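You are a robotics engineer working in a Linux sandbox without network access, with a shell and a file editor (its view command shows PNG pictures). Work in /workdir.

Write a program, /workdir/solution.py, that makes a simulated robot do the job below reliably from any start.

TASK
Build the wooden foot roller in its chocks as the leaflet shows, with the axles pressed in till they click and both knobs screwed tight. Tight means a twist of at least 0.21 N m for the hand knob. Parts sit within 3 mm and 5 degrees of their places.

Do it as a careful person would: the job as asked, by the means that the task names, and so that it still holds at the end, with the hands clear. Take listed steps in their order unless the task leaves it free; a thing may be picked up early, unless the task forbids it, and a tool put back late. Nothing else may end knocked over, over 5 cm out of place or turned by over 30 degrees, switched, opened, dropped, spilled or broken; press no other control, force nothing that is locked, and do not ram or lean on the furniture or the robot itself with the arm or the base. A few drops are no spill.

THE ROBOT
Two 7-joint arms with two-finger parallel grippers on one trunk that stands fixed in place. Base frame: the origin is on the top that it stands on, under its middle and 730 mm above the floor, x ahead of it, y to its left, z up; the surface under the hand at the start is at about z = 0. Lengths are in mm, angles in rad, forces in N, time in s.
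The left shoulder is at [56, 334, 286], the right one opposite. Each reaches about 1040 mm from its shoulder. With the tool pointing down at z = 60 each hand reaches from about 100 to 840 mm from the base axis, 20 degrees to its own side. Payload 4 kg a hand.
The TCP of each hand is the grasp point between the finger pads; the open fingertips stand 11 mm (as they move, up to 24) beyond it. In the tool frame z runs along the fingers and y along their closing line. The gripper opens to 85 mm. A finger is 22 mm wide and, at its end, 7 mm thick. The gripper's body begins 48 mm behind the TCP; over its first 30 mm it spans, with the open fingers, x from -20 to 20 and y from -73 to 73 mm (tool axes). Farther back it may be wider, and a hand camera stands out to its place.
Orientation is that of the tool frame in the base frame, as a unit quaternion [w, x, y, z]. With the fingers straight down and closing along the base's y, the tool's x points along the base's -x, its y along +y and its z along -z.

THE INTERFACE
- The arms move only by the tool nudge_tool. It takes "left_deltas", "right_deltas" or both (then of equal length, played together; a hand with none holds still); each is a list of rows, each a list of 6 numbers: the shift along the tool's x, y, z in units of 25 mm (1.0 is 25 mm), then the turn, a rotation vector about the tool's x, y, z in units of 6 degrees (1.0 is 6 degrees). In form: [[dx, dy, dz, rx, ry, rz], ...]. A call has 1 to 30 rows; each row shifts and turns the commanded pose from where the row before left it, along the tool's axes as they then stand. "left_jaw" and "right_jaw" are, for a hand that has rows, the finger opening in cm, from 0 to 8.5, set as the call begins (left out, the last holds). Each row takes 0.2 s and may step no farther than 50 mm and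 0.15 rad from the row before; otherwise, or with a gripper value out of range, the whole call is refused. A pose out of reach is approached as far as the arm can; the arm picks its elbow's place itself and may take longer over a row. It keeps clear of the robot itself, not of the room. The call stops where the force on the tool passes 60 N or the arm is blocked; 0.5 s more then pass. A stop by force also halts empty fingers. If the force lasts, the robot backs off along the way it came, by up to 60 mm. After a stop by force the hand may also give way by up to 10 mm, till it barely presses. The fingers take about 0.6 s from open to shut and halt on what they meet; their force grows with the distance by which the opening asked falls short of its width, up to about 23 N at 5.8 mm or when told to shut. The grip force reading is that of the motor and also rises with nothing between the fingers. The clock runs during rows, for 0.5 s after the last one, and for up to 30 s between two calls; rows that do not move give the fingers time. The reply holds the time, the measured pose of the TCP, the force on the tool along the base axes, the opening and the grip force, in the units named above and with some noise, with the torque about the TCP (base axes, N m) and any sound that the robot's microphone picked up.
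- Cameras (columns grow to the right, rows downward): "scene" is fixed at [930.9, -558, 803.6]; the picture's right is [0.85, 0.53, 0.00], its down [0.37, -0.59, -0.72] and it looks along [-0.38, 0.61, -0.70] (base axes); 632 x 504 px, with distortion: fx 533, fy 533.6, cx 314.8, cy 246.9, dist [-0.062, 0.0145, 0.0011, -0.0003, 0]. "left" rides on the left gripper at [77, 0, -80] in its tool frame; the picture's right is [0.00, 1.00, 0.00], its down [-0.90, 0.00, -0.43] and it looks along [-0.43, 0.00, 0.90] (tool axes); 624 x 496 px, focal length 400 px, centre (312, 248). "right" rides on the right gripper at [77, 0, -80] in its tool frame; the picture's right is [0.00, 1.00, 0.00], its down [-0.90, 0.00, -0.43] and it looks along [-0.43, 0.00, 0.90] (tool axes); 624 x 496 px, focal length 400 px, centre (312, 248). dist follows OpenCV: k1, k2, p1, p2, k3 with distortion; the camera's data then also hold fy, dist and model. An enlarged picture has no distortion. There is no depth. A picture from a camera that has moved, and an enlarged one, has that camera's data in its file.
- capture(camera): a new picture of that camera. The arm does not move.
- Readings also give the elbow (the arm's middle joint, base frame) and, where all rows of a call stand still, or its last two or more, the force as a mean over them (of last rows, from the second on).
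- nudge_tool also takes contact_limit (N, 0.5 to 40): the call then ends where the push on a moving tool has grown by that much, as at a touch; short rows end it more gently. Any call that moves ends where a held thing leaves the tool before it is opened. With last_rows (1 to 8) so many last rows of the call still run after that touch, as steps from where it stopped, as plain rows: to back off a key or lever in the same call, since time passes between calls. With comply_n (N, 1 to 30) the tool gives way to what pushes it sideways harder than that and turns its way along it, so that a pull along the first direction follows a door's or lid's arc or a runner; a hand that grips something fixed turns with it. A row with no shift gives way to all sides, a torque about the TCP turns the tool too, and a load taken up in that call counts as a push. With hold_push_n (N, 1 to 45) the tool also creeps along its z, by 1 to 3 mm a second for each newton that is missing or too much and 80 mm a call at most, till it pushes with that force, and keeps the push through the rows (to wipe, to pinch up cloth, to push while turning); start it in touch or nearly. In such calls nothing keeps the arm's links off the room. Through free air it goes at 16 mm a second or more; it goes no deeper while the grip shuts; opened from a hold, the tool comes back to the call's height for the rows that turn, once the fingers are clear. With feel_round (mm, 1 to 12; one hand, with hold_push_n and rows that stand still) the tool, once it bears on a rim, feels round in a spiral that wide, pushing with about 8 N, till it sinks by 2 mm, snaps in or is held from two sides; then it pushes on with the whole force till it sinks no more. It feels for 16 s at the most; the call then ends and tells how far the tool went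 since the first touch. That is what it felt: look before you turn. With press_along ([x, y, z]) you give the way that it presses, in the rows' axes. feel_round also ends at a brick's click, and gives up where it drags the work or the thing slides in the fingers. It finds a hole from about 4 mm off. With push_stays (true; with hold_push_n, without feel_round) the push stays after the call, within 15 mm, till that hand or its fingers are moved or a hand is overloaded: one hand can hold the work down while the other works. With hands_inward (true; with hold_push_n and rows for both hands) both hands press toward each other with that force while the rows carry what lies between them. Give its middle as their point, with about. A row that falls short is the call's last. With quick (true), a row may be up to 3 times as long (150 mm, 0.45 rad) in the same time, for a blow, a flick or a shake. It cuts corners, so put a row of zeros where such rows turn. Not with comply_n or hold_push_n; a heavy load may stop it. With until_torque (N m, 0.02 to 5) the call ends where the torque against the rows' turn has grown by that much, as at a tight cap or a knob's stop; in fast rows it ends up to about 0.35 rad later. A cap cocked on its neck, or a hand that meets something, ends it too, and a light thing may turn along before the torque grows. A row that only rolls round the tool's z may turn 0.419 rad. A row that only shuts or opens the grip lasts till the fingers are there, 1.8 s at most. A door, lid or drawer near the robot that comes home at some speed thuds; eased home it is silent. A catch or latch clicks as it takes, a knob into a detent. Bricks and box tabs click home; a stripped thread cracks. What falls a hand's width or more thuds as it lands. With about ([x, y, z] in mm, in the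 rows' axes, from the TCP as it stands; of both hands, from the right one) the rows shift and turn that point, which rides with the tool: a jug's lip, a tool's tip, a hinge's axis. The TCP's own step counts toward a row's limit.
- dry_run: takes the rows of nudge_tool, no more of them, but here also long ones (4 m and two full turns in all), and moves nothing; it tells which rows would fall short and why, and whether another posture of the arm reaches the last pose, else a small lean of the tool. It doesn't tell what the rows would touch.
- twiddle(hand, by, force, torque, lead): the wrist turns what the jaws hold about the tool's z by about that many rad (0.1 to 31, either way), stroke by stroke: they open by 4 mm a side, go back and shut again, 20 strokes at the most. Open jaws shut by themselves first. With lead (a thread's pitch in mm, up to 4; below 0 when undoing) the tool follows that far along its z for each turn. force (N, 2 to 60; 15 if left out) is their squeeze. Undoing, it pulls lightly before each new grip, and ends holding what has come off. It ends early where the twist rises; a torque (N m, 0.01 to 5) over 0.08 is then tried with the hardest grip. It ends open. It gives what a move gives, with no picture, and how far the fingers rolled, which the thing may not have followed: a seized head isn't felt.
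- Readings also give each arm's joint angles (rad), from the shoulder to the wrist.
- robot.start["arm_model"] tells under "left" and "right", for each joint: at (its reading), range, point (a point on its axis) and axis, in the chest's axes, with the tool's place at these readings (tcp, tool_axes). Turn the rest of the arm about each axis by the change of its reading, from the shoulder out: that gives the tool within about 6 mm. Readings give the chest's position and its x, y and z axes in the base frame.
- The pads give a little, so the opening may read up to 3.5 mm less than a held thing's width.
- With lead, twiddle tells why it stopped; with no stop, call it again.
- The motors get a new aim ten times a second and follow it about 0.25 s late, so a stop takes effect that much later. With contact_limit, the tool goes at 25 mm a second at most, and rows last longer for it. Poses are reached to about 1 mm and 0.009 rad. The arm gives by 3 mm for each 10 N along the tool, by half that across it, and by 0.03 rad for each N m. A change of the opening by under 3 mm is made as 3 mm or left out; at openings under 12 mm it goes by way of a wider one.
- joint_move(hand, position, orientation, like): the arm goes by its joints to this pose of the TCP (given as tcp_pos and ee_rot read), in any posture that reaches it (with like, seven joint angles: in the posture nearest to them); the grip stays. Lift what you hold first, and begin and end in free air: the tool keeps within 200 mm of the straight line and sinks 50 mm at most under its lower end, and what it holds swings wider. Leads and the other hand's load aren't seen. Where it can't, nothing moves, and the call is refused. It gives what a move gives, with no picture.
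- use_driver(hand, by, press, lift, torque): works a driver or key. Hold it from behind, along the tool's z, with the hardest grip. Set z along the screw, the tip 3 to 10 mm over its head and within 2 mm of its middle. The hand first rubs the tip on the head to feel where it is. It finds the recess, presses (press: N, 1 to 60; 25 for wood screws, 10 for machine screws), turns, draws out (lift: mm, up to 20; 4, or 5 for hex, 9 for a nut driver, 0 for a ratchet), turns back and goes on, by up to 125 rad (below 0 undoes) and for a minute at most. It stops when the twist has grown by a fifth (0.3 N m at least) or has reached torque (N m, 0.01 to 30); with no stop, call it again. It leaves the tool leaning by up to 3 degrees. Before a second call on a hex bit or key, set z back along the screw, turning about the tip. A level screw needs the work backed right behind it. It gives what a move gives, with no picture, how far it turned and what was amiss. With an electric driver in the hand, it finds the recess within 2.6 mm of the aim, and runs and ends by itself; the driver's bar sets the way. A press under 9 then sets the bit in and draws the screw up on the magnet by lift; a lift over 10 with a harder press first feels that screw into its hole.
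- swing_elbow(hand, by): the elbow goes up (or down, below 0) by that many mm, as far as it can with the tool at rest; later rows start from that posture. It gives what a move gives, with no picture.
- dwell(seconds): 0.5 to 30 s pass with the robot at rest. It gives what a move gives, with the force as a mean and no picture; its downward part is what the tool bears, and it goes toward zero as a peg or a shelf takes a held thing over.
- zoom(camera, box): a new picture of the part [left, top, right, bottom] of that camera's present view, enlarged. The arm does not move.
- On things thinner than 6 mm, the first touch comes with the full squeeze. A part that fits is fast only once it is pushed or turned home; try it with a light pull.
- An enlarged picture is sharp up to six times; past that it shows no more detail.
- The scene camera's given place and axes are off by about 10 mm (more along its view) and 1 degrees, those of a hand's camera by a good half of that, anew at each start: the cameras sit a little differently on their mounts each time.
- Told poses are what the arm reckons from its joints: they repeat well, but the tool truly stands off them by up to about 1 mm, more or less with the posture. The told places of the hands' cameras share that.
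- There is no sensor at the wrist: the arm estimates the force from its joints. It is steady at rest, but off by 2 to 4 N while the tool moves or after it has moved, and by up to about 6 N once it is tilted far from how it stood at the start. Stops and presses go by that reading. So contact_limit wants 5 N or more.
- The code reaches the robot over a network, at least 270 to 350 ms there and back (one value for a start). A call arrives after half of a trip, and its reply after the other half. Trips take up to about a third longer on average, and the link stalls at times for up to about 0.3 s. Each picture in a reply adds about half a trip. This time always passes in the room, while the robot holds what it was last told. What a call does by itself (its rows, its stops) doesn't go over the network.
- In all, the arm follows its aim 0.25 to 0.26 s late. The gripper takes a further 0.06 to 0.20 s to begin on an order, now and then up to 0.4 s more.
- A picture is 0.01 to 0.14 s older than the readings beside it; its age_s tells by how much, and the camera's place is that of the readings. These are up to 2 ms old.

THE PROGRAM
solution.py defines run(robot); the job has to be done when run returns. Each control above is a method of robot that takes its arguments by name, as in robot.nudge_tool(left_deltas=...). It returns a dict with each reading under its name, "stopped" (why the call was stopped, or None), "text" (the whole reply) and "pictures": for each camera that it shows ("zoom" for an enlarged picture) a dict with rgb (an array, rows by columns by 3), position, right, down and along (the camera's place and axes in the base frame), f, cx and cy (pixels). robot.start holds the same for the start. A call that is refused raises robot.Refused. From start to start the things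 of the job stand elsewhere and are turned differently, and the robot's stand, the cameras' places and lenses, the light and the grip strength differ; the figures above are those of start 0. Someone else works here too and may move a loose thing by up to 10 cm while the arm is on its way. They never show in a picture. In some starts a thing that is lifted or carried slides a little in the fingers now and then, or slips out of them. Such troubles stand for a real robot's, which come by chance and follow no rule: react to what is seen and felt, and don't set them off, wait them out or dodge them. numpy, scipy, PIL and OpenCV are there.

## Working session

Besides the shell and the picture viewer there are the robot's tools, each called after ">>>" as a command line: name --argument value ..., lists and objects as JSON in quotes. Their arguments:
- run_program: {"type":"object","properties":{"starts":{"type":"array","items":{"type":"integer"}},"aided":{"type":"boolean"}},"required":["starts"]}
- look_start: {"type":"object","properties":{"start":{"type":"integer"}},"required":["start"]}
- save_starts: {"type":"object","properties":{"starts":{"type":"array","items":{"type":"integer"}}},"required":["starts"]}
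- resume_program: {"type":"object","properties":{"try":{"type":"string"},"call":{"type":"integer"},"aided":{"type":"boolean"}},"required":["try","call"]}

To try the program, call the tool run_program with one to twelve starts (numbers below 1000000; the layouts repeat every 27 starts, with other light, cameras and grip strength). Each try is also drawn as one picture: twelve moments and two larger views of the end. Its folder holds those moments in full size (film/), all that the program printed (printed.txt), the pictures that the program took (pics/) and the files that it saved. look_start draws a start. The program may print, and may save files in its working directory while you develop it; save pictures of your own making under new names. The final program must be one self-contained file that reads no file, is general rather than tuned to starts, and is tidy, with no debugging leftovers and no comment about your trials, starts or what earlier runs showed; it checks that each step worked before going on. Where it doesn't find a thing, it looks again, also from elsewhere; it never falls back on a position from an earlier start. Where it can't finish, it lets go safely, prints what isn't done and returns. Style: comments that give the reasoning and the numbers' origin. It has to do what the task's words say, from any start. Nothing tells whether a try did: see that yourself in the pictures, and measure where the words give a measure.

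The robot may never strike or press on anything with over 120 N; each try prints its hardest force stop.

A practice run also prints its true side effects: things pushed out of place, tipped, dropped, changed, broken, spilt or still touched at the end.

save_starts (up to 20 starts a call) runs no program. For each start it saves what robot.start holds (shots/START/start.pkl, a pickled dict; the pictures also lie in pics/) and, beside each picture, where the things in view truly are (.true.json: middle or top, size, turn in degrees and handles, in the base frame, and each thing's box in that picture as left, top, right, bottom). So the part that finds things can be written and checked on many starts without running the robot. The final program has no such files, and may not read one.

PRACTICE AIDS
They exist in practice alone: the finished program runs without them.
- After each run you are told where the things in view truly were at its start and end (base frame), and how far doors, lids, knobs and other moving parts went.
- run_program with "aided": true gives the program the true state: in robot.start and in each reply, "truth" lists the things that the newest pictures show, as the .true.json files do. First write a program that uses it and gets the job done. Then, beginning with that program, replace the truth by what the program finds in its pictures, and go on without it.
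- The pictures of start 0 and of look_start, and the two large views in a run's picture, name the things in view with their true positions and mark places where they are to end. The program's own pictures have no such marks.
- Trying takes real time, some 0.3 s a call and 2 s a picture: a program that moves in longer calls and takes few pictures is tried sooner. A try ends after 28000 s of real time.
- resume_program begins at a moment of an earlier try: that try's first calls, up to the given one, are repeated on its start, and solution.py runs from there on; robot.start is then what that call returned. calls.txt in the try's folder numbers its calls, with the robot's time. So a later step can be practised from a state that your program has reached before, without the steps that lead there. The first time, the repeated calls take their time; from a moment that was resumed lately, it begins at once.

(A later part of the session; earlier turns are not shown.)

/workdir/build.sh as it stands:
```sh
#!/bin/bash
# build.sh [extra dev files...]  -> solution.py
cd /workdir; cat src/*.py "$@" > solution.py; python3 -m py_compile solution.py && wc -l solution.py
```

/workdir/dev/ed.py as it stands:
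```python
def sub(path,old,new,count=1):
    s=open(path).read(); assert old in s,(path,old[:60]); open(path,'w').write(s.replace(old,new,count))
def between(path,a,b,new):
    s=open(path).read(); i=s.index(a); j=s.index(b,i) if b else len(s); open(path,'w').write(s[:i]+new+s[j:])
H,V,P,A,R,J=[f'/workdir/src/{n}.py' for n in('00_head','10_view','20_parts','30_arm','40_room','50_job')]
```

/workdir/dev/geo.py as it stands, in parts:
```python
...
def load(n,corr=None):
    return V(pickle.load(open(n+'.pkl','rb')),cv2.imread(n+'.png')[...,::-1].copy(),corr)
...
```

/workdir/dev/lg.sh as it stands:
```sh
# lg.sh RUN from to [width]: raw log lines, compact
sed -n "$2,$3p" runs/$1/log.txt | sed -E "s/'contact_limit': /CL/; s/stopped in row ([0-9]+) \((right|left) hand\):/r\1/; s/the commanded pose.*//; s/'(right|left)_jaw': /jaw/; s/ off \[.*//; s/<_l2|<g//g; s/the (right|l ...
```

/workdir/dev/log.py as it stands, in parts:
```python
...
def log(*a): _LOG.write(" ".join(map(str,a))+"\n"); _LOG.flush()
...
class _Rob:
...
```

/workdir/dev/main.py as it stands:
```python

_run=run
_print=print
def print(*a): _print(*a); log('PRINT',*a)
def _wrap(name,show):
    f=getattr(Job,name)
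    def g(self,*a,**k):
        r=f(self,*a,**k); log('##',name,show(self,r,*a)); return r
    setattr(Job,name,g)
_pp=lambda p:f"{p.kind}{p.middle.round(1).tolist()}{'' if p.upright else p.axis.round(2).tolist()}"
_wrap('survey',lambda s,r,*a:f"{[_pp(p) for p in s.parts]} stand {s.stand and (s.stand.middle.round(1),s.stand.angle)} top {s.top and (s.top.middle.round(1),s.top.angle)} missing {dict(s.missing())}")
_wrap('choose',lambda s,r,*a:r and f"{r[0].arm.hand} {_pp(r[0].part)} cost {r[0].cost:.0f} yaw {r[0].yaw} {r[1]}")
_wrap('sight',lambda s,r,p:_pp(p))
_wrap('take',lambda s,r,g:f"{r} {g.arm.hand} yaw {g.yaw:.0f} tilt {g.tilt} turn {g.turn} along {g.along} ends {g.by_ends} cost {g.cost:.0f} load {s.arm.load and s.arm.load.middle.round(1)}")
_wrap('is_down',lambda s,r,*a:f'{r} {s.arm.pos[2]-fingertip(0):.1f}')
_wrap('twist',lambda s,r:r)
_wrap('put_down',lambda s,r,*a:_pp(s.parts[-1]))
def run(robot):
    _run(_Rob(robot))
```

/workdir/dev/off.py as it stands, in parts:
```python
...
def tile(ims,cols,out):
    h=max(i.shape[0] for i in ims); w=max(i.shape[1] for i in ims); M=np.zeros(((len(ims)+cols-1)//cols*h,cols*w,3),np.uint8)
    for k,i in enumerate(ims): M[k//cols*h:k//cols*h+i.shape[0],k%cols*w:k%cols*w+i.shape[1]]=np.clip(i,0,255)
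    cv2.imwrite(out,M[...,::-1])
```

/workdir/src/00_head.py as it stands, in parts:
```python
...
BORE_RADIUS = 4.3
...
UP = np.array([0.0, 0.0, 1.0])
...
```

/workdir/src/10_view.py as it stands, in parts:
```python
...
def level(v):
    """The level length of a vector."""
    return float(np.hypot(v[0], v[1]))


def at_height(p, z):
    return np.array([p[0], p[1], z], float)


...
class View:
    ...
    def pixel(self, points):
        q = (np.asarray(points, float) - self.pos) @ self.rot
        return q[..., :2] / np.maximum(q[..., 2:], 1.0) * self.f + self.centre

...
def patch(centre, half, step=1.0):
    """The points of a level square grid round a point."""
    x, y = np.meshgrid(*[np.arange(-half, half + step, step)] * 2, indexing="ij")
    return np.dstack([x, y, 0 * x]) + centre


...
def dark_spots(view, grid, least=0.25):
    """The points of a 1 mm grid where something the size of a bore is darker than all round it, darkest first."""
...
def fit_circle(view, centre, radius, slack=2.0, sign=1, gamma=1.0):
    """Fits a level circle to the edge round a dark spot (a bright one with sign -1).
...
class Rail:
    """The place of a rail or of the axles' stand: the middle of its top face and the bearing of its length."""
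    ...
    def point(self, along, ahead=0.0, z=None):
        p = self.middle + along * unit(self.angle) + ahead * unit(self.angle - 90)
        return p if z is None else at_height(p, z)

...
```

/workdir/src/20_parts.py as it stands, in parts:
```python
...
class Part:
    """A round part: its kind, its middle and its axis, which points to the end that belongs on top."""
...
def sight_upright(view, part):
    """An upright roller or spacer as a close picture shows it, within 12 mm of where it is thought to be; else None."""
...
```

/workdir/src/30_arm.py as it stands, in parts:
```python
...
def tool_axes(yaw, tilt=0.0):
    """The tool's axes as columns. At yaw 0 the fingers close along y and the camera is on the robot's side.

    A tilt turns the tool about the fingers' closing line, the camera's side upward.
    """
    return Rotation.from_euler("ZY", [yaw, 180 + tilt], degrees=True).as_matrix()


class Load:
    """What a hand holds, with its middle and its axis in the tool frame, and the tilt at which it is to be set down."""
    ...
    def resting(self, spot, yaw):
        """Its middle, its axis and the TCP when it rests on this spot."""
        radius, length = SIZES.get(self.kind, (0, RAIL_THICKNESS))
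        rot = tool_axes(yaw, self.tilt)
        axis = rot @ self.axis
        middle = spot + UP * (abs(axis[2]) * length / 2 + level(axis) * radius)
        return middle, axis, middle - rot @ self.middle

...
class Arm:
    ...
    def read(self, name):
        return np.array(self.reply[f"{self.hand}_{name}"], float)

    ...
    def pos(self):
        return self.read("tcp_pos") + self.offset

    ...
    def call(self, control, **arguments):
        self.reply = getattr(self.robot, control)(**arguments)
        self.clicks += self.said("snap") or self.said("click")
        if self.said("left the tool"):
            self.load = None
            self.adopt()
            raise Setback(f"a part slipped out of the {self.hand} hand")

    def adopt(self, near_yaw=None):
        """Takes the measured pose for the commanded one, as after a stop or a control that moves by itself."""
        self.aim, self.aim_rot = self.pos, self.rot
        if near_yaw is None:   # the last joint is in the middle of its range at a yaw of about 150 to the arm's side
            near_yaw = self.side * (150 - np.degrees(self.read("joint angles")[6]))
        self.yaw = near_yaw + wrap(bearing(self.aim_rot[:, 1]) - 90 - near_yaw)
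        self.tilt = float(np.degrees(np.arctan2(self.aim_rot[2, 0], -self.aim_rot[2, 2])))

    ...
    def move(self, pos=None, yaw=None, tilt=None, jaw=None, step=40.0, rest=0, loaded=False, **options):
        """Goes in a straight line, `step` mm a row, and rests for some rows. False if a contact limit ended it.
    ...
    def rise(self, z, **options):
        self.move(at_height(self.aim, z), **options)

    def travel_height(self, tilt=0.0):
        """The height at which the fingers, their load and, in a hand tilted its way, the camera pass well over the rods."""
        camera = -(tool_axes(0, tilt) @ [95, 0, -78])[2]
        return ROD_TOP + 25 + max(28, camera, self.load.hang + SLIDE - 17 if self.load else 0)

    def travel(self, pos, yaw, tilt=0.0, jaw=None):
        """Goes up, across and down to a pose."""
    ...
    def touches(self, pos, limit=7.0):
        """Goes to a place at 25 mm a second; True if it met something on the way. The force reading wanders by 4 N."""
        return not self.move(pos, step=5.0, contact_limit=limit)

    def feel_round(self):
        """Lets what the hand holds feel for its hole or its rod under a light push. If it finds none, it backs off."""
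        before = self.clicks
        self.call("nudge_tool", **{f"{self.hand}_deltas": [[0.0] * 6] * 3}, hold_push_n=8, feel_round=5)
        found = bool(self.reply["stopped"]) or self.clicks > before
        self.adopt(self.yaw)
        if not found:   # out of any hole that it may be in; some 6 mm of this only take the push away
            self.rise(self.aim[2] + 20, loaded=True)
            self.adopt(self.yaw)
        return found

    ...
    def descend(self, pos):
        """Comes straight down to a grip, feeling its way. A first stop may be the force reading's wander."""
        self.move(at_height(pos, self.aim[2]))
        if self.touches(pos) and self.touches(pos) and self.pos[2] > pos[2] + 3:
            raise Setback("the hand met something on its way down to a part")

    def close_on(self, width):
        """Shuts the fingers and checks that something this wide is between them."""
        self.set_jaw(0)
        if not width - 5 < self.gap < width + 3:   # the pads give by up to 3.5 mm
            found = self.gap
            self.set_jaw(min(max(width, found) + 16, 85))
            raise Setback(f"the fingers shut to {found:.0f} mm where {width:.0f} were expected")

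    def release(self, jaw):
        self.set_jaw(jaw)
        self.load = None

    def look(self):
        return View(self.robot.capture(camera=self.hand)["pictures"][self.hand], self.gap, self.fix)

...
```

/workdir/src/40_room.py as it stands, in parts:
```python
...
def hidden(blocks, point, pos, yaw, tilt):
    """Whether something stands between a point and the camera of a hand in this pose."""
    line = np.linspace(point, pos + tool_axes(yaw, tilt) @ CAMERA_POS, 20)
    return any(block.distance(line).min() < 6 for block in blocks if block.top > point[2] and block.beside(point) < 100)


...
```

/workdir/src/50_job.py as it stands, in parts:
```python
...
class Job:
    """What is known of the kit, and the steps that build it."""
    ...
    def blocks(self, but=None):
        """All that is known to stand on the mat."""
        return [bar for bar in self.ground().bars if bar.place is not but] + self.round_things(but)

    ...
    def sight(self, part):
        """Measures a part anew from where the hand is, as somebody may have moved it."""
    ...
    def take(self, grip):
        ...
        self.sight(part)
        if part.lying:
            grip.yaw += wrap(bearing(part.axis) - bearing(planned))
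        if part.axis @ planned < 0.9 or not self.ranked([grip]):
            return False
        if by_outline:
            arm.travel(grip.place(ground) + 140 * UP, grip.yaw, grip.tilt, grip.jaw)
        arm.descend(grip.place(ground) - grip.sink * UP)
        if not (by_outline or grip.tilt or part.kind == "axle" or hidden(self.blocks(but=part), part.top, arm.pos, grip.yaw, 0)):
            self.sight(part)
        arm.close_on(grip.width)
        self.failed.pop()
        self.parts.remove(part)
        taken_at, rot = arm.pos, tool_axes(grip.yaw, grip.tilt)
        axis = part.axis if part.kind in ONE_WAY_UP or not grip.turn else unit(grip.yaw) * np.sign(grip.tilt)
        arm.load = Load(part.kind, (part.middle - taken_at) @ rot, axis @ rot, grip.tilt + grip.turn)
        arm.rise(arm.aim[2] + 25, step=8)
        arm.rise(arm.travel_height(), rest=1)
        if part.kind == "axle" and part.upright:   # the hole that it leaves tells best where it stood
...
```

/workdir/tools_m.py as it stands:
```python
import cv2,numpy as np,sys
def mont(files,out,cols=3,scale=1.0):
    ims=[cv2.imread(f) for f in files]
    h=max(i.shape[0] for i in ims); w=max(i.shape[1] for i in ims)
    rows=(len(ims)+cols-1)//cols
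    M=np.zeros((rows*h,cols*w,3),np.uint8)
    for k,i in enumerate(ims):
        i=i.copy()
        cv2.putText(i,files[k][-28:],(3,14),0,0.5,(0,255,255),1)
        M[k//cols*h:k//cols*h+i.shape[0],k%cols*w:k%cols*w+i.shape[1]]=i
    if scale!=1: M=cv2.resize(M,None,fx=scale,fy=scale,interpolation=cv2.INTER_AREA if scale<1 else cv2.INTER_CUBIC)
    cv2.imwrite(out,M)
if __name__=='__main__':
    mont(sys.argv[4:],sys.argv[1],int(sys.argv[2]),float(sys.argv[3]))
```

```bash
cd /workdir && bash dev/lg.sh 020_start64 345 377 170; echo; bash dev/lg.sh 020_start64 384 388 170; echo; bash dev/lg.sh 020_start65 486 535 170
```

```text
609.6 r travel<lower<fit   -> [533.3, -114.3, 201.5] y-90.1 F[0.4, -0.4, -0.2] gap 30.4 
614.8 r touches<lower<fit  {CL7.0} -> [533.4, -115.0, 107.2] y-90.0 F[-0.8, -2.5, 0.7] gap 30.4 ['r21 TOUCH']
616.4 r set_jaw<release<fit  {jaw4.8} -> [533.5, -114.9, 107.2] y-90.2 F[0.0, -0.7, -0.3] gap 48.3 
## choose right spacer[633.3, -195.1, 59.0] cost 0 yaw -90.0 Slot(kind='spacer', place=-122.0, bottom=28.0)
618.1 r rise<travel<take   -> [533.3, -113.6, 205.7] y-90.2 F[0.4, -1.1, -0.9] gap 48.3 
619.7 r travel<take  {jaw3.6} -> [633.8, -194.7, 205.2] y-90.2 F[-1.0, -0.6, -0.5] gap 36.5 
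621.1 r travel<take   -> [633.3, -194.4, 184.6] y-90.0 F[-0.2, 0.2, -0.4] gap 36.5 
   PIC v053 sight
## sight spacer[633.0, -195.4, 59.0]
622.9 r descend<take   -> [633.1, -194.2, 184.5] y-90.0 F[-0.3, -0.2, -0.7] gap 36.5 
627.5 r touches<descend<take  {CL7.0} -> [633.2, -195.1, 92.8] y-90.2 F[0.6, -0.4, -1.3] gap 36.5 
   PIC v054 sight
## sight spacer[633.1, -196.3, 59.0]
630.0 r set_jaw<close_on<take  {jaw0.0} -> [633.3, -194.6, 93.2] y-90.0 F[0.5, -0.3, -0.9] gap 20.0 
631.8 r rise<take   -> [633.5, -194.2, 118.7] y-90.0 F[0.9, 0.4, -1.5] gap 20.0 
633.6 r rise<take   -> [633.1, -194.9, 264.7] y-90.0 F[-0.4, -0.5, -1.6] gap 20.0 
## take True right yaw -90 tilt 0 turn 0 along 19.0 ends False cost 25 load [-1.6 -0.  34.2]
635.2 r travel<lower<fit   -> [532.8, -195.0, 264.2] y-90.2 F[-0.4, -0.7, -0.7] gap 20.0 
637.8 r touches<lower<fit  {CL7.0} -> [533.5, -193.9, 233.7] y-90.0 F[-0.8, -0.3, -0.1] gap 20.0 ['r8 TOUCH']
655.2 r feel_round<lower<fit  {'hold_push_n': 8, 'feel_round': 5} -> [536.6, -189.8, 231.5] y-90.0 F[-1.5, 1.2, 5.9] gap 20.0 ['went: [3.2, 4.1, -2.6]']
656.3 r rise<feel_round<lower   -> [537.0, -191.4, 246.7] y-90.0 F[-0.5, -0.4, -1.3] gap 20.0 
657.6 r touches<lower<fit  {CL7.0} -> [533.3, -202.1, 247.4] y-90.0 F[0.4, -0.2, -1.0] gap 20.0 
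659.5 r touches<lower<fit  {CL7.0} -> [533.2, -202.6, 232.2] y-90.0 F[-0.5, -1.5, 0.0] gap 20.0 ['r5 TOUCH']
676.9 r feel_round<lower<fit  {'hold_push_n': 8, 'feel_round': 5} -> [528.9, -198.1, 228.9] y-90.1 F[-2.2, -3.6, 8.7] gap 18.4 ['went: [-4.4, 4.4, -3.3]']
677.9 r rise<feel_round<lower   -> [528.2, -197.4, 243.9] y-90.2 F[-0.2, -1.3, -0.9] gap 18.4 
679.4 r touches<lower<fit  {CL7.0} -> [533.4, -187.6, 243.3] y-90.2 F[0.5, -0.9, -1.7] gap 18.4 
681.2 r touches<lower<fit  {CL7.0} -> [533.1, -187.5, 228.5] y-90.2 F[1.1, -0.7, 0.6] gap 18.4 ['r5 TOUCH']
698.7 r feel_round<lower<fit  {'hold_push_n': 8, 'feel_round': 5} -> [536.8, -182.5, 224.8] y-88.1 F[-2.7, 3.7, 8.5] gap 18.4 ['went: [3.6, 5.0, -3.7]']
699.7 r rise<feel_round<lower   -> [537.1, -185.9, 240.8] y-88.1 F[-0.5, -0.6, -1.9] gap 18.4 
701.1 r touches<lower<fit  {CL7.0} -> [533.5, -195.5, 240.7] y-88.1 F[0.5, 0.4, -2.2] gap 18.4 
702.9 r touches<lower<fit  {CL7.0} -> [533.5, -195.2, 226.6] y-88.1 F[0.2, -0.6, 0.1] gap 18.4 ['r5 TOUCH']
720.9 r feel_round<lower<fit  {'hold_push_n': 8, 'feel_round': 5} -> [539.5, -206.5, 176.4] y-88.0 F[0.3, -0.6, 0.1] gap 18.4 ['went: [6.1, -11.5, -50.3]', 'r3 it sank an
PRINT Setback: the spacer part won't go on.

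735.4 r touches<put_down  {CL7.0} -> [550.8, -325.7, 84.3] y-89.8 F[-0.6, 0.4, 1.1] gap 18.4 
737.2 r set_jaw<release<put_down  {jaw3.4} -> [550.7, -325.8, 83.9] y-89.8 F[-0.5, 0.2, -0.8] gap 34.4 
738.8 r rise<put_down   -> [550.1, -326.3, 133.8] y-89.8 F[1.3, -0.3, -1.2] gap 34.4 
## put_down spacer[550.1, -327.8, 59.0]
740.6 r set_jaw<release<let_go  {jaw4.4} -> [550.3, -326.1, 133.7] y-89.8 F[1.4, -0.2, -1.7] gap 44.5 

   PIC v107 sight
## sight spacer[632.5, -96.2, 59.0]
821.8 r set_jaw<close_on<take  {jaw0.0} -> [632.6, -96.1, 94.6] y-89.8 F[-0.1, 1.4, 0.7] gap 20.0 
823.4 r rise<take   -> [632.2, -96.0, 119.6] y-89.8 F[0.4, 0.5, -3.8] gap 20.0 
825.4 r rise<take   -> [632.3, -95.8, 266.8] y-89.8 F[0.6, 0.2, -1.5] gap 20.0 
## take True right yaw -90 tilt 0 turn 0 along 19.0 ends False cost 25 load [-0.1 -0.  35.6]
827.0 r travel<lower<fit   -> [533.0, -98.0, 266.9] y-89.8 F[0.1, 1.9, -1.1] gap 20.0 
830.2 r touches<lower<fit  {CL7.0} -> [533.5, -98.5, 219.8] y-89.8 F[0.5, 0.0, -0.5] gap 20.0 ['r11 TOUCH']
843.1 r feel_round<lower<fit  {'hold_push_n': 8, 'feel_round': 5} -> [533.5, -98.5, 140.5] y-89.8 F[-0.6, 0.3, -1.1] gap 20.0 
844.1 r rise<feel_round<lower   -> [533.6, -97.7, 160.8] y-89.8 F[-0.8, 1.3, -1.9] gap 20.0 
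845.7 r touches<lower<fit  {CL7.0} -> [532.3, -99.3, 160.2] y-89.6 F[0.8, 1.9, -2.2] gap 20.0 ['r2 TOUCH']
847.6 r touches<lower<fit  {CL7.0} -> [533.0, -99.7, 142.7] y-90.0 F[-0.7, 4.6, -1.6] gap 20.0 ['r6 TOUCH']
868.7 r feel_round<lower<fit  {'hold_push_n': 8, 'feel_round': 5} -> [532.0, -95.9, 107.1] y-89.7 F[0.0, -2.7, 7.8] gap 20.0 ['went: [-1.0, 4.2, -2.8]']
869.8 r rise<feel_round<lower   -> [531.0, -95.2, 121.8] y-89.9 F[2.5, -1.7, -3.4] gap 19.5 
870.8 r touches<lower<fit  {CL7.0} -> [532.2, -92.9, 122.5] y-89.7 F[1.3, -5.4, -2.5] gap 18.7 
872.4 r touches<lower<fit  {CL7.0} -> [532.2, -92.6, 113.5] y-89.7 F[-0.2, 0.0, -1.1] gap 18.5 ['r4 TOUCH']
874.1 r set_jaw<release<fit  {jaw3.6} -> [532.2, -92.4, 113.4] y-89.7 F[-0.2, 0.1, -0.8] gap 35.6 
## choose left spacer[633.9, 144.7, 59.0] cost 20 yaw 90.0 Slot(kind='spacer', place=122.0, bottom=28.0)
875.8 r rise<travel<park   -> [531.9, -92.7, 205.7] y-89.7 F[-0.7, 0.0, -0.9] gap 35.6 
879.4 r travel<park<use   -> [379.7, -540.3, 340.5] y-89.9 F[0.3, 0.9, -1.3] gap 35.6 
882.8 l travel<take  {jaw3.6} -> [633.9, 143.4, 203.6] y89.8 F[0.1, 0.5, 0.5] gap 36.9 
884.1 l travel<take   -> [633.2, 144.4, 183.3] y89.8 F[0.4, -0.7, -1.5] gap 36.4 
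   PIC v108 sight
## sight spacer[633.9, 144.9, 59.0]
885.8 l descend<take   -> [633.2, 144.4, 183.4] y89.8 F[0.4, -0.7, -1.5] gap 36.4 
890.2 l touches<descend<take  {CL7.0} -> [633.7, 144.4, 93.2] y89.8 F[0.2, -0.1, 0.4] gap 36.4 
   PIC v109 sight
## sight spacer[633.8, 144.9, 59.0]
892.9 l set_jaw<close_on<take  {jaw0.0} -> [633.8, 144.5, 93.3] y89.8 F[0.1, 0.0, 0.5] gap 20.0 
894.6 l rise<take   -> [634.0, 144.1, 118.3] y89.8 F[1.1, 0.0, -0.5] gap 20.0 
896.4 l rise<take   -> [633.9, 144.0, 264.8] y89.8 F[0.0, 0.2, -0.1] gap 20.0 
## take True left yaw 90 tilt 0 turn 0 along 19.0 ends False cost 25 load [-0.4 -0.  34.3]
898.1 l travel<lower<fit   -> [534.2, 146.1, 264.2] y89.8 F[0.1, 0.8, 0.2] gap 20.0 
900.6 l touches<lower<fit  {CL7.0} -> [535.1, 145.5, 233.4] y89.8 F[-0.3, -0.3, 1.9] gap 20.0 ['r8 TOUCH']
913.5 l feel_round<lower<fit  {'hold_push_n': 8, 'feel_round': 5} -> [534.4, 146.0, 154.1] y89.8 F[-1.3, -0.2, -0.5] gap 20.0 
914.5 l rise<feel_round<lower   -> [534.4, 146.6, 173.8] y89.8 F[0.2, -0.1, -1.5] gap 20.0 
916.1 l touches<lower<fit  {CL7.0} -> [533.9, 148.1, 173.3] y89.8 F[0.1, -1.3, -1.1] gap 20.0 ['r2 TOUCH']
918.0 l touches<lower<fit  {CL7.0} -> [534.0, 147.8, 156.9] y89.7 F[-1.7, -3.2, -1.0] gap 20.0 ['r6 TOUCH']
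932.2 l feel_round<lower<fit  {'hold_push_n': 8, 'feel_round': 5} -> [531.0, 147.0, 108.8] y89.7 F[2.1, 0.2, -0.3] gap 20.0 ['went: [-3.1, -0.9, 0.2]', 'r3 it sank and be
933.9 l set_jaw<release<fit  {jaw3.6} -> [530.2, 146.5, 108.6] y89.7 F[-0.1, -2.2, -1.1] gap 35.9 
936.1 l rise<travel<fit_top_rail   -> [530.7, 146.5, 204.3] y89.6 F[0.6, 1.5, -0.7] gap 35.9 
938.1 l travel<fit_top_rail<advance  {jaw8.5} -> [422.8, -6.0, 260.0] y89.8 F[0.9, 0.4, -1.0] gap 85.3 
   PIC v110 fit_top_rail
940.3 l travel<fit_top_rail<advance  {jaw5.6} -> [423.9, 24.5, 204.4] y89.7 F[1.3, -1.6, -1.7] gap 56.4 
941.5 l travel<fit_top_rail<advance   -> [423.4, 24.0, 169.6] y89.7 F[0.1, 0.5, -0.4] gap 56.4 
942.6 l descend<fit_top_rail<advance   -> [423.6, 24.0, 169.8] y89.7 F[0.1, 0.4, -0.4] gap 56.4 
948.8 l touches<descend<fit_top_rail  {CL7.0} -> [424.4, 24.9, 47.7] y89.7 F[-0.1, -0.3, 1.5] gap 56.4 ['r27 TOUCH']
950.1 l touches<descend<fit_top_rail  {CL7.0} -> [424.4, 24.8, 47.9] y89.7 F[1.0, -0.8, 1.6] gap 56.4 ['r3 TOUCH']
PRINT Setback: the hand met something on its way down to a part.
952.2 l set_jaw<release<let_go  {jaw6.6} -> [424.3, 24.6, 48.0] y89.7 F[0.3, -0.8, 1.1] gap 66.3 
```

```bash
cd /workdir && cat > tmp/s2.py <<'E'
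import sys,re,glob,numpy as np,collections
D=collections.defaultdict(list)
for d in sorted(glob.glob('runs/020*')):
    L=open(d+'/log.txt').read().split('\n'); s=[]
    for l in L:
        if l.startswith('## choose') or l.startswith('PRINT'): s=[]
        m=re.match(r'## sight (\w+)\[([^\]]*)\]$',l)
        if m: s.append((m.group(1),np.array(eval(m.group(2)))))
        m=re.match(r'## take True (\w+) yaw (-?\d+)',l)
        if m and len(s)==2:
            a=np.radians(float(m.group(2))); x=-np.array([np.cos(a),np.sin(a),0]); y=np.array([-np.sin(a),np.cos(a),0]); e=s[1][1]-s[0][1]
            D[d[5:],m.group(1)].append(f"{s[0][0][:2]} {e@x:.1f}/{e@y:.1f}")
for k,v in D.items(): print(*k,' '.join(v))
E
python3 tmp/s2.py; python3 tools_m.py tmp/o.png 2 1 runs/020_start64/v053.png runs/020_start64/v054.png; grep -n -A3 'PIC v053' runs/020_start64/log.txt | head -2; grep 'PIC v054' runs/020_start64/log.txt
```

```text
020_start52 left ri 0.3/0.2 wa 0.4/0.2 st 0.4/0.2 st -0.2/0.2 ri -0.4/0.3 sp 0.3/0.4
020_start52 right st -0.2/-0.4 ri -0.3/0.1 wa 0.1/0.0 st -0.5/-0.2 ri 0.1/-0.3 sp 0.6/0.2
020_start61 right ri -0.3/-0.1 st -0.2/0.2 st -0.2/-0.0 wa -0.2/-0.0 ri 0.1/0.1 sp -0.1/-0.0 sp -0.2/-0.0
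020_start61 left ri 0.0/0.6 st 0.0/0.4 wa 0.1/0.2 ri -0.2/0.2 st -0.1/0.0
020_start63 right ri 0.1/0.2 st -0.0/0.3 wa 0.4/-0.1 st 0.2/0.4 ri 0.2/0.1 sp 0.1/0.0
020_start63 left ri -0.1/0.1 st -0.2/0.2 ri -0.4/0.3 st 0.2/0.2 wa 0.0/0.1 sp 0.3/0.2
020_start64 right st -0.4/-0.3 ri -0.7/-0.2 ri -0.5/-0.2 sp -0.9/0.1 sp -0.3/0.1 sp -0.6/0.0
020_start64 left ri 0.1/0.3 st 0.0/0.1 wa 0.3/0.0 st 0.0/0.0 ri -0.0/0.3 st 0.1/0.2 wa -0.2/0.4
020_start65 right ri -0.2/0.1 wa 0.0/-0.1 ri -0.2/-0.1 st 0.2/-0.2 sp 0.1/0.0
020_start65 left st -0.1/-0.0 ri 0.2/-0.1 st -0.1/-0.2 st -0.7/-0.1 ri -0.1/-0.5 wa -0.0/-0.2 sp 0.0/0.1
020_start74 right ri 0.0/0.3 st 0.3/0.3 ri -0.1/0.2 st -0.2/0.1 wa 0.1/-0.2 sp 0.1/0.1
020_start74 left ri -0.3/-0.3 st 0.0/0.0 wa 0.2/-0.0 st 0.0/0.1 ri 0.1/-0.0 sp -0.1/-0.1
352:   PIC v053 sight off [-0.35  0.08 -0.28]
353-## sight spacer[633.0, -195.4, 59.0]
   PIC v054 sight off [ 0.03 -0.12  0.12]
```

View /workdir/tmp/o.png

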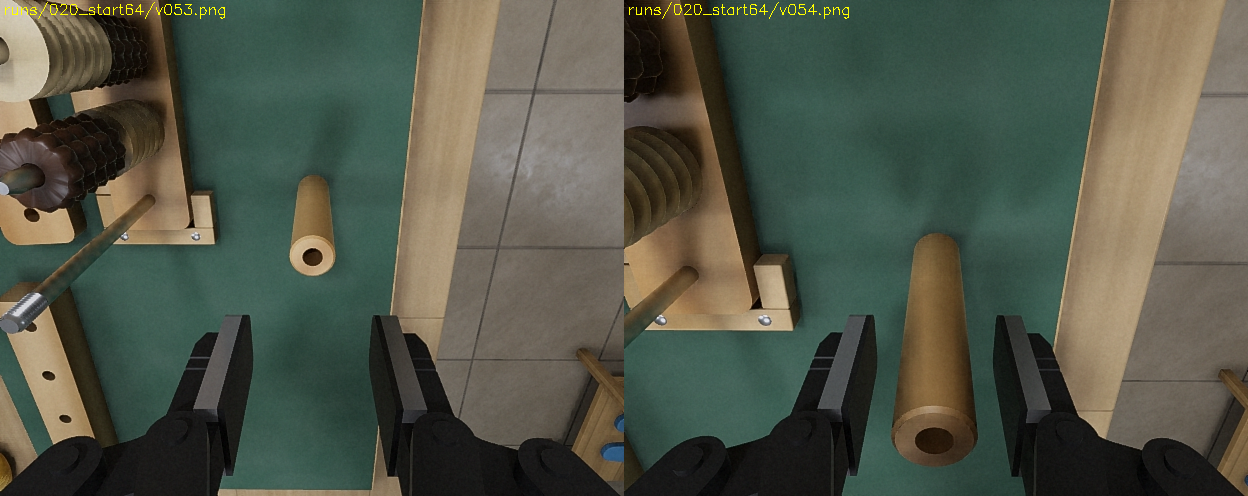

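```bash
cd /workdir && cat > dev/mv.py <<'E'
# for each "not where" setback: did the part really move (by the surveys before and after)?
import sys,re,glob,numpy as np
for d in sorted(sum([glob.glob('runs/'+a+'*') for a in sys.argv[1:]],[])):
    L=open(d+'/log.txt').read().split('\n'); last=None; want=None; out=[]
    for l in L:
        m=re.match(r'## choose \w+ (\w+)\[([^\]]*)\]',l)
        if m: last=(m.group(1),np.array(eval(m.group(2))))
        if 'not where' in l: want=last
        if l.startswith('## survey') and want:
            P=[np.array(eval(b)) for a,b in re.findall(r"'(\w+)\[([^\]]*)\]",l) if a==want[0]]
            out.append(f"{want[0][:2]}:{min([np.linalg.norm(p-want[1]) for p in P]+[999]):.0f}"); want=None
    if out: print(d[5:],*out)
E
python3 dev/mv.py 020; grep -n '' runs/020_start64/calls.txt | awk -F'[ :]+' '$0 ~ /61[0-9]\.|62[0-3]\./' | cut -c1-140 | head -12; cat dev/off.py | head -30
```

```text
020_start52 st:0 wa:0 st:0 st:0 wa:0 wa:0 sp:0 sp:0
020_start61 ri:0 wa:67 ri:0 ri:3
020_start64 sp:1 sp:0
020_start65 ri:0
020_start74 ri:0
290:290 614.8 s nudge_tool
291:291 616.4 s nudge_tool
292:292 618.1 s nudge_tool
293:293 619.7 s nudge_tool
294:294 621.1 s nudge_tool
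295:295 621.5 s capture
296:296 622.9 s nudge_tool
import glob,pickle,sys,os,time
import numpy as np,cv2
for _f in sorted(glob.glob('/workdir/src/*.py')): exec(compile(open(_f).read(),_f,'exec'),globals())
def load(n,fix=None):
    d=pickle.load(open(n+'.pkl','rb')); d['rgb']=cv2.imread(n+'.png')[...,::-1]; h=d['hand']; st=d['state']; rail=None
    if 'fix' in d:
        fx=d['fix']; rail=d['rail'] and Rail(*d['rail'])
        if rail is None:
            for f in sorted(glob.glob(os.path.dirname(n)+'/v*.pkl')):
                e=pickle.load(open(f,'rb'))
                if e['hand']==h and e['rail']: fx=e['fix']; rail=Rail(*e['rail']); break
    else:
        x=np.load(os.path.dirname(n)+f'/fix_{h[0]}.npy'); fx=x[:6]; rail=Rail(x[6:9],x[9])
    v=View(d,st[h+'_finger_gap'],fx if fix is None else fix); v.truth=d.get('truth'); v.name=n; v.d=d; v.rail=rail; return v
def shot(s,h):
    d=pickle.load(open(f'/workdir/shots/{s}/start.pkl','rb')); return View(d['pictures'][h],d[h+'_finger_gap'])
def surveys():
    out={}
    for d in sorted(glob.glob('/workdir/runs/008*')): out[d[-11:]]=[load(f'{d}/{h}{i}') for h in 'lr' for i in range(7)]
    for d in sorted(glob.glob('/workdir/runs/009*')): out[d[-11:]]=[load(f'{d}/v{i:03d}') for i in range(1,21)]
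    return out
def truths(vs):
    th={}
    for v in vs:
        for t in v.truth or []: th[(t['name'],tuple(np.round(np.array(t['centre'])/4)))]=t
    return list(th.values())
def tile(ims,cols,out):
    h=max(i.shape[0] for i in ims); w=max(i.shape[1] for i in ims); M=np.zeros(((len(ims)+cols-1)//cols*h,cols*w,3),np.uint8)
    for k,i in enumerate(ims): M[k//cols*h:k//cols*h+i.shape[0],k%cols*w:k%cols*w+i.shape[1]]=np.clip(i,0,255)
    cv2.imwrite(out,M[...,::-1])
```

```bash
cd /workdir && cat > tmp/nw.py <<'E'
import sys,re; sys.path.insert(0,'dev'); from off import *
ims=[]
for d in sorted(glob.glob('runs/020*')):
    L=open(d+'/log.txt').read().split('\n'); part=None
    for i,l in enumerate(L):
        m=re.match(r'## choose \w+ (\w+)\[([^\]]*)\]',l) or re.match(r'## sight (\w+)\[([^\]]*)\]',l)
        if m: part=Part(m.group(1),eval(m.group(2)))
        if 'not where' in l and 'PIC' in L[i-1]:
            v=load(d+'/'+L[i-1].split()[1]); sp=dark_spots(v,patch(part.top,22))
            print(d[9:],v.name[-4:],part.kind,'tcp z %.0f'%v.tool_pos[2],[(round(level(b-part.top),1),round(r,2),round(s,2)) for b,r,s in (fit_circle(v,s,BORE_RADIUS) for s in sp)])
            u=v.pixel(part.top).astype(int); im=cv2.copyMakeBorder(v.rgb,100,100,100,100,0); ims.append(im[u[1]:u[1]+200,u[0]:u[0]+200])
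tile(ims,6,'tmp/o.png')
E
python3 tmp/nw.py
```

```text
start52 v034 studded tcp z 45 [(12.7, 4.34, 0.4), (12.1, 4.36, 0.5)]
start52 v046 waisted tcp z 45 []
start52 v064 studded tcp z 45 [(13.1, 3.53, 0.42)]
start52 v076 studded tcp z 45 []
start52 v092 waisted tcp z 45 []
start52 v108 waisted tcp z 46 []
start52 v126 spacer tcp z 95 []
start52 v140 spacer tcp z 93 []
start61 v054 ribbed tcp z 47 []
start61 v092 waisted tcp z 46 []
start61 v126 ribbed tcp z 46 [(19.1, 4.52, 0.48), (27.6, 3.89, 0.42), (21.6, 4.04, 0.52), (19.3, 4.36, 0.46)]
start61 v169 ribbed tcp z 47 []
start64 v089 spacer tcp z 93 []
start64 v101 spacer tcp z 92 []
start65 v058 ribbed tcp z 44 []
start74 v054 ribbed tcp z 45 [(17.7, 3.73, 0.42)]
```

View /workdir/tmp/o.png

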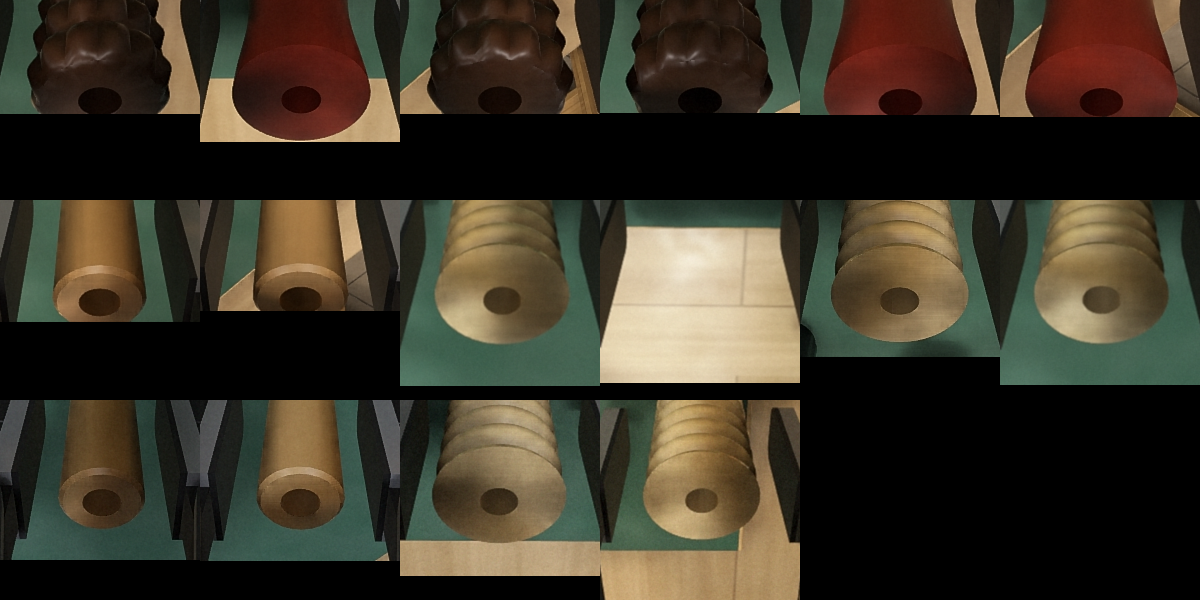

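```bash
cd /workdir && PYTHONPATH=dev python3 - <<'E'
from ed import *
sub(J,'''        if not (by_outline or grip.tilt or part.kind == "axle" or hidden(self.blocks(but=part), part.top, arm.pos, grip.yaw, 0)):
            self.sight(part)
''','')
sub(A,'''        before = self.clicks
        self.call("nudge_tool", **{f"{self.hand}_deltas": [[0.0] * 6] * 3}, hold_push_n=8, feel_round=5)
        found = bool(self.reply["stopped"]) or self.clicks > before
''','''        clicks, height = self.clicks, self.pos[2]
        self.call("nudge_tool", **{f"{self.hand}_deltas": [[0.0] * 6] * 3}, hold_push_n=8, feel_round=5)
        # What goes in before the push has built up isn't reported, but has sunk more than the pads let it creep.
        found = bool(self.reply["stopped"]) or self.clicks > clicks or self.pos[2] < height - 5.5
''')
E
cat > dev/e20.py <<'E'

def run(robot):
    job=Job(_Rob(robot)); d=pickle.load(open('/workdir/runs/020_start64/v053.pkl','rb'))
    arm=job.arm=job.arms[1]; arm.fix=d['fix']; arm.rail=Rail(*d['rail']); arm.adopt(-90)
    home=np.array([633.,-195.4,59]); rod=arm.rail.point(-122,0,152); log('rod',rod)
    for depth in (61,28):
        def take():
            arm.travel(at_height(home,185),-90,0,36); seen=sight_upright(arm.look(),Part('spacer',home))
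            arm.descend(at_height(seen.middle,106-depth+16)); arm.close_on(20)
            arm.load=Load('spacer',(seen.middle-arm.pos)@tool_axes(-90),-UP); arm.rise(arm.aim[2]+25,step=8)
            return arm.load.resting(rod,-90)[2]
        def put():
            arm.rise(arm.travel_height(),loaded=True); arm.adopt(-90)
            p=arm.load.resting(at_height(home,12),-90)[2]; arm.travel(p+15*UP,-90); arm.touches(p-10*UP); arm.release(36)
        t=take(); out=[]
        for dx,dy in [(0,y) for y in (0,1,-1,2,-2,3,-3)]+[(x,0) for x in (1,-1,2,-2,0)]:
            o=np.array([dx,dy,0.]); arm.move(at_height(arm.aim,t[2]+8)) if out else arm.travel(t+o+8*UP,-90)
            arm.move(t+o+6*UP,rest=1); hit=not arm.move(t+o-10*UP,step=2,contact_limit=7); out.append(f"{dx},{dy}:{(arm.pos-t).round(1).tolist()}{'T' if hit else ''}")
        print(depth,*out); put(); out=[]
        for dx,dy in ((0,3),(0,-3),(2,2),(0,5),(-2,-2)):
            t=take(); o=np.array([dx,dy,0.]); arm.travel(t+o+10*UP,-90); arm.touches(t+o-20*UP); z=arm.pos[2]-t[2]; f=arm.feel_round(); out.append(f"{dx},{dy}: {z:.1f} {f} {(arm.pos-t).round(1).tolist()}")
            put()
        print(depth,*out)
E
./build.sh dev/log.py dev/main.py dev/e20.py
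```

```text
1780 solution.py
```

>>> resume_program --try "020_start64" --call 291 --aided true

```text
start 64: the program ran to its end; ended at 1256 s after 286 calls; force stops 0; side effects: none; picture: runs/021_start64/film.png
truly, at the start (base frame, mm): ribbed roller middle [394.0, -390.0, 35.0], turned 176.0 degrees; studded roller middle [635.0, 163.0, 35.0], turned -82.0 degrees; waisted roller middle [504.0, 166.0, 35.0], turned -9.0 degrees; studded roller middle [608.0, -441.0, 35.0], turned 85.0 degrees; ribbed roller middle [501.0, 238.0, 35.0], turned -165.0 degrees; studded roller middle [604.0, -120.0, 35.0], turned 150.0 degrees; ribbed roller middle [489.0, -416.0, 35.0], turned 134.0 degrees; waisted roller middle [403.0, -269.0, 35.0], turned -73.0 degrees; ribbed roller middle [605.0, 311.0, 35.0], turned 85.0 degrees; studded roller middle [574.0, 214.0, 35.0], turned 128.0 degrees; spacer middle [633.0, -195.0, 59.0], turned 90.0 degrees; spacer middle [633.0, 45.0, 59.0], turned 90.0 degrees; side rail with holes middle [451.0, -85.0, 20.0], turned 93.0 degrees; axle middle [438.0, -465.0, 76.0], turned 90.0 degrees; axle middle [438.0, -420.0, 76.0], turned 90.0 degrees; axle middle [438.0, -375.0, 76.0], turned 90.0 degrees
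truly, at the end (base frame, mm): studded roller middle [533.0, 5.0, 97.0], turned -81.0 degrees; waisted roller middle [532.0, -75.0, 51.0], turned -45.0 degrees; studded roller middle [532.0, -115.0, 51.0], turned 96.0 degrees; ribbed roller middle [532.0, -36.0, 97.0], turned 147.0 degrees; studded roller middle [532.0, -156.0, 97.0], turned 90.0 degrees; ribbed roller middle [532.0, -155.0, 51.0], turned -149.0 degrees; ribbed roller middle [533.0, 5.0, 51.0], turned 87.0 degrees; studded roller middle [532.0, -36.0, 51.0], turned 87.0 degrees; spacer middle [633.0, -195.0, 59.0], turned 67.0 degrees; spacer middle [633.0, 45.0, 59.0], turned 90.0 degrees; side rail with holes middle [451.0, -85.0, 20.0], turned 93.0 degrees; axle middle [533.0, 4.0, 76.0], turned -160.0 degrees; hand knob middle [453.0, 165.0, 24.0], turned 90.0 degrees; hand knob middle [453.0, 245.0, 24.0], turned 90.0 degrees; green work board middle [533.0, -75.0, 19.0], turned 90.0 degrees; side rail with rods middle [533.0, -76.0, 83.0], turned 90.0 degrees
61 0,0:[0.1, 0.0, -10.6] 0,1:[-0.4, 0.6, -10.0] 0,-1:[0.4, -0.8, 1.1]T 0,2:[-0.0, 1.5, 0.5]T 0,-2:[-0.1, -1.2, 1.0]T 0,3:[0.3, 3.1, 1.0]T 0,-3:[-0.1, -3.3, 1.1]T 1,0:[0.7, -0.1, -10.0] -1,0:[-0.7, 0.2, -10.0] 2,0:[2.5, 0.0, 1.1]T -2,0:[-1.8, -0.1, 1.0]T 0,0:[0.2, 0.2, -10.6]
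61 0,3: 0.7 True [-0.8, 0.6, -79.6] 0,-3: 0.7 True [-0.4, -0.0, -78.9] 2,2: 0.8 False [3.7, -4.4, 15.9] 0,5: 0.8 True [4.6, 8.6, -13.6] -2,-2: 0.9 True [1.1, -0.3, -79.2]
28 0,0:[0.7, 0.4, -10.2] 0,1:[0.3, 1.2, -10.0] 0,-1:[0.1, -0.6, 1.0]T 0,2:[-0.5, 1.2, -10.3] 0,-2:[-0.4, -1.9, 1.0]T 0,3:[0.5, 2.5, 0.3]T 0,-3:[0.2, -2.8, 0.7]T 1,0:[0.2, 0.3, 0.8]T -1,0:[-0.5, -0.1, -10.3] 2,0:[2.4, 0.1, 0.4]T -2,0:[-1.5, -0.5, 0.4]T 0,0:[-0.1, 0.0, -10.9]
28 0,3: 0.9 False [6.0, 4.0, 13.4] 0,-3: 0.8 True [-0.7, -0.3, -79.0] 2,2: 0.5 False [-4.4, 5.2, 13.3] 0,5: 1.2 False [3.2, -1.3, 13.5] -2,-2: 1.0 True [-1.4, -1.0, -79.0]
```

```bash
cd /workdir && n=$(grep -n '^118.3' runs/020_start64/log.txt | cut -d: -f1); bash dev/lg.sh 020_start64 $((n-4)) $((n+14)) 175; grep -h -B1 'heard: snap' runs/020*/log.txt | grep -o -E 'press_axle<fit .*' | grep snap | sed -E 's/.*-> //' | cut -c1-75 | head -30; bash dev/lg.sh 020_start63 1 9999 170 | grep -A12 '^929\.\|^930\.'|head -14
```

```text
## take True right yaw -90 tilt 0 turn 0 along -1.0 ends False cost 25 load [ 1.5 -0.  14.1]
104.3 r travel<lower<press_axle   -> [534.5, -155.5, 256.8] y-89.9 F[-0.6, -0.9, -1.4] gap 8.0 
106.1 r travel<lower<press_axle   -> [534.5, -156.7, 132.8] y-89.9 F[-0.6, -0.1, -2.2] gap 8.0 
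108.7 r touches<lower<press_axle  {CL7.0} -> [535.1, -157.0, 102.3] y-90.2 F[-1.5, 0.3, 0.2] gap 8.0 ['r9 TOUCH']
118.3 r feel_round<lower<press_axle  {'hold_push_n': 8, 'feel_round': 5} -> [533.1, -154.0, 91.8] y-90.2 F[-0.1, -0.8, -0.9] gap 8.0 ['went: [-2.3, 2.6, -10.3]', 'r3 it sank a
119.4 r rise<press_axle<fit   -> [533.2, -154.0, 91.8] y-90.2 F[-1.7, -1.8, 6.1] gap 8.0 
120.5 r rise<press_axle<fit   -> [533.5, -154.0, 91.7] y-90.2 F[-4.1, -3.2, 13.2] gap 8.0 
121.5 r rise<press_axle<fit   -> [534.1, -153.9, 91.4] y-90.2 F[-5.4, -3.5, 18.1] gap 8.0 
122.5 r rise<press_axle<fit   -> [534.1, -153.8, 89.8] y-90.2 F[-5.8, -3.9, 23.4] gap 8.0 
123.4 r rise<press_axle<fit   -> [534.3, -153.8, 89.6] y-90.2 F[-7.5, -5.4, 29.8] gap 8.0 
124.5 r rise<press_axle<fit   -> [534.4, -153.7, 89.4] y-90.1 F[-9.1, -6.4, 36.7] gap 8.0 
125.5 r rise<press_axle<fit   -> [534.6, -153.7, 89.0] y-90.2 F[-11.4, -7.1, 43.8] gap 8.0 
126.5 r rise<press_axle<fit   -> [534.9, -153.8, 88.5] y-90.2 F[-13.2, -8.4, 50.7] gap 8.0 
127.5 r rise<press_axle<fit   -> [533.7, -154.0, 88.8] y-90.3 F[1.4, -1.2, -0.9] gap 8.0 
129.4 r feel_round<press_axle<fit  {'hold_push_n': 8, 'feel_round': 5} -> [533.6, -156.8, 88.1] y-90.0 F[-0.6, -4.3, 0.0] gap 8.0 ['went: [-0.3, -2.9, -0.2]', 'heard: snap', '
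130.4 r rise<press_axle<fit   -> [533.6, -156.8, 88.1] y-90.0 F[-0.9, -3.9, -1.4] gap 8.0 
132.4 r set_jaw<release<fit  {jaw2.4} -> [534.7, -155.1, 89.1] y-90.0 F[-0.1, 0.2, -2.2] gap 23.7 
## choose right axle[437.3, -419.7, 76.0] cost 0 yaw -90.0 Slot(kind='axle', place=-40.0, bottom=16.0)
134.1 r rise<travel<take   -> [534.2, -156.4, 205.5] y-90.2 F[-0.7, -1.0, -0.3] gap 23.7 
[533.3, -64.5, 91.0] y-90.0 F[-2.6, -2.9, 14.1] gap 8.0 ['heard: snap']
[533.2, -113.2, 89.6] y-90.2 F[-4.4, -2.3, 16.2] gap 8.1 ['heard: snap']
[533.2, -74.6, 90.4] y-89.8 F[-5.5, -2.9, 14.0] gap 8.1 ['heard: snap']
[533.5, 7.1, 89.1] y-90.4 F[-5.3, -3.4, 14.1] gap 8.1 ['heard: snap']
[532.8, -76.1, 90.5] y-90.2 F[-3.8, -2.5, 18.9] gap 8.0 ['heard: snap']
[532.3, -33.9, 89.9] y-90.0 F[-0.1, -2.4, 11.2] gap 8.0 ['heard: snap']
[532.4, 5.9, 90.5] y-90.0 F[-4.1, -4.1, 18.4] gap 8.0 ['heard: snap']
[533.1, -14.7, 90.7] y-89.9 F[-2.1, -2.8, 12.7] gap 8.0 ['heard: snap']
[533.4, 25.1, 90.7] y-89.9 F[-4.1, -5.3, 13.2] gap 8.0 ['heard: snap']
[533.7, 64.7, 90.1] y-89.8 F[-4.5, -4.3, 17.9] gap 8.0 ['heard: snap']
[533.0, 103.0, 90.9] y-89.8 F[-1.6, -3.7, 11.4] gap 8.0 ['heard: snap']
[533.6, -156.8, 88.1] y-90.0 F[-0.6, -4.3, 0.0] gap 8.0 ['the right tool we
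[533.5, -114.6, 87.9] y-90.2 F[-4.6, -3.7, 14.3] gap 8.0 ['heard: snap']
[533.6, -75.1, 90.5] y-90.1 F[-1.3, -2.5, 10.6] gap 8.0 ['heard: snap']
[532.9, -35.2, 91.2] y-89.9 F[-2.5, -2.7, 11.3] gap 8.0 ['heard: snap']
[533.0, 3.9, 91.0] y-90.2 F[-4.8, -4.0, 11.0] gap 8.0 ['heard: snap']
[533.9, -56.4, 90.8] y-90.0 F[-4.4, -2.6, 12.7] gap 8.1 ['heard: snap']
[533.5, -15.6, 90.0] y-90.0 F[-2.7, -2.7, 12.8] gap 8.1 ['heard: snap']
[533.1, 25.5, 90.1] y-90.0 F[-4.1, -2.4, 16.2] gap 8.1 ['heard: snap']
[533.2, 64.0, 90.1] y-90.1 F[-3.4, -2.9, 9.7] gap 8.1 ['heard: snap']
[533.2, 103.5, 90.6] y-90.1 F[-1.3, -2.0, 11.7] gap 8.1 ['heard: snap']
[533.4, -14.5, 91.0] y-90.2 F[-1.9, -2.5, 14.4] gap 8.1 ['heard: snap']
[533.6, 25.7, 90.3] y-90.3 F[-4.7, -4.1, 18.9] gap 8.1 ['heard: snap']
[534.2, 106.0, 92.5] y-90.0 F[-3.1, -3.2, 16.3] gap 8.1 ['heard: snap']
930.8 l touches<lower<fit  {CL7.0} -> [533.1, -97.9, 181.8] y89.8 F[1.8, 0.5, -1.7] gap 31.3 ['r9 TOUCH']
948.5 l feel_round<lower<fit  {'hold_push_n': 8, 'feel_round': 5} -> [532.5, -96.5, 172.0] y90.5 F[-3.3, 0.6, 8.7] gap 31.3 ['went: [-0.5, 0.4, -0.1]']
949.6 l rise<feel_round<lower   -> [534.4, -94.9, 186.9] y90.6 F[1.8, 1.9, -0.5] gap 31.3 
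950.8 l touches<lower<fit  {CL7.0} -> [531.9, -89.4, 185.0] y90.6 F[0.3, -0.3, -0.2] gap 31.3 
952.4 l touches<lower<fit  {CL7.0} -> [531.7, -89.1, 179.9] y90.6 F[2.1, 0.6, 0.3] gap 31.3 ['r4 TOUCH']
970.1 l feel_round<lower<fit  {'hold_push_n': 8, 'feel_round': 5} -> [530.8, -96.5, 172.7] y90.5 F[0.8, 0.5, 1.0] gap 31.3 ['went: [-1.4, -7.2, -7.1]', 'r3 it sank and be
1034.9 l screw_knob<fit<advance twiddle {'by': 25, 'lead': 1.25, 'torque': 0.35, 'force': 15} -> [531.3, -97.4, 169.9] y-39.8 F[0.7, 2.7, -1.8] gap 47.3 ['fingers rolled:
1039.5 l screw_knob<fit<advance  {jaw4.8} -> [533.1, -96.7, 170.1] y90.4 F[0.7, 0.7, -1.3] gap 47.3 
1102.8 l screw_knob<fit<advance twiddle {'by': 25, 'lead': 1.25, 'torque': 0.35, 'force': 15} -> [532.5, -97.8, 167.3] y-40.2 F[0.3, 1.4, -0.9] gap 47.6 ['fingers rolled:
1107.4 l screw_knob<fit<advance  {jaw4.8} -> [532.7, -97.4, 167.2] y90.4 F[-0.1, 1.0, 0.7] gap 47.6 
1151.0 l screw_knob<fit<advance twiddle {'by': 25, 'lead': 1.25, 'torque': 0.35, 'force': 15} -> [532.2, -96.9, 165.9] y40.1 F[0.2, 1.6, -1.1] gap 47.3 ['fingers rolled: 
1153.4 l screw_knob<fit<advance  {jaw4.8} -> [532.7, -97.4, 165.9] y90.4 F[0.5, 0.4, -0.9] gap 47.3 
1155.4 l set_jaw<twist  {jaw0.0} -> [532.5, -97.4, 166.0] y90.4 F[-0.7, 1.2, -0.1] gap 31.6 
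```

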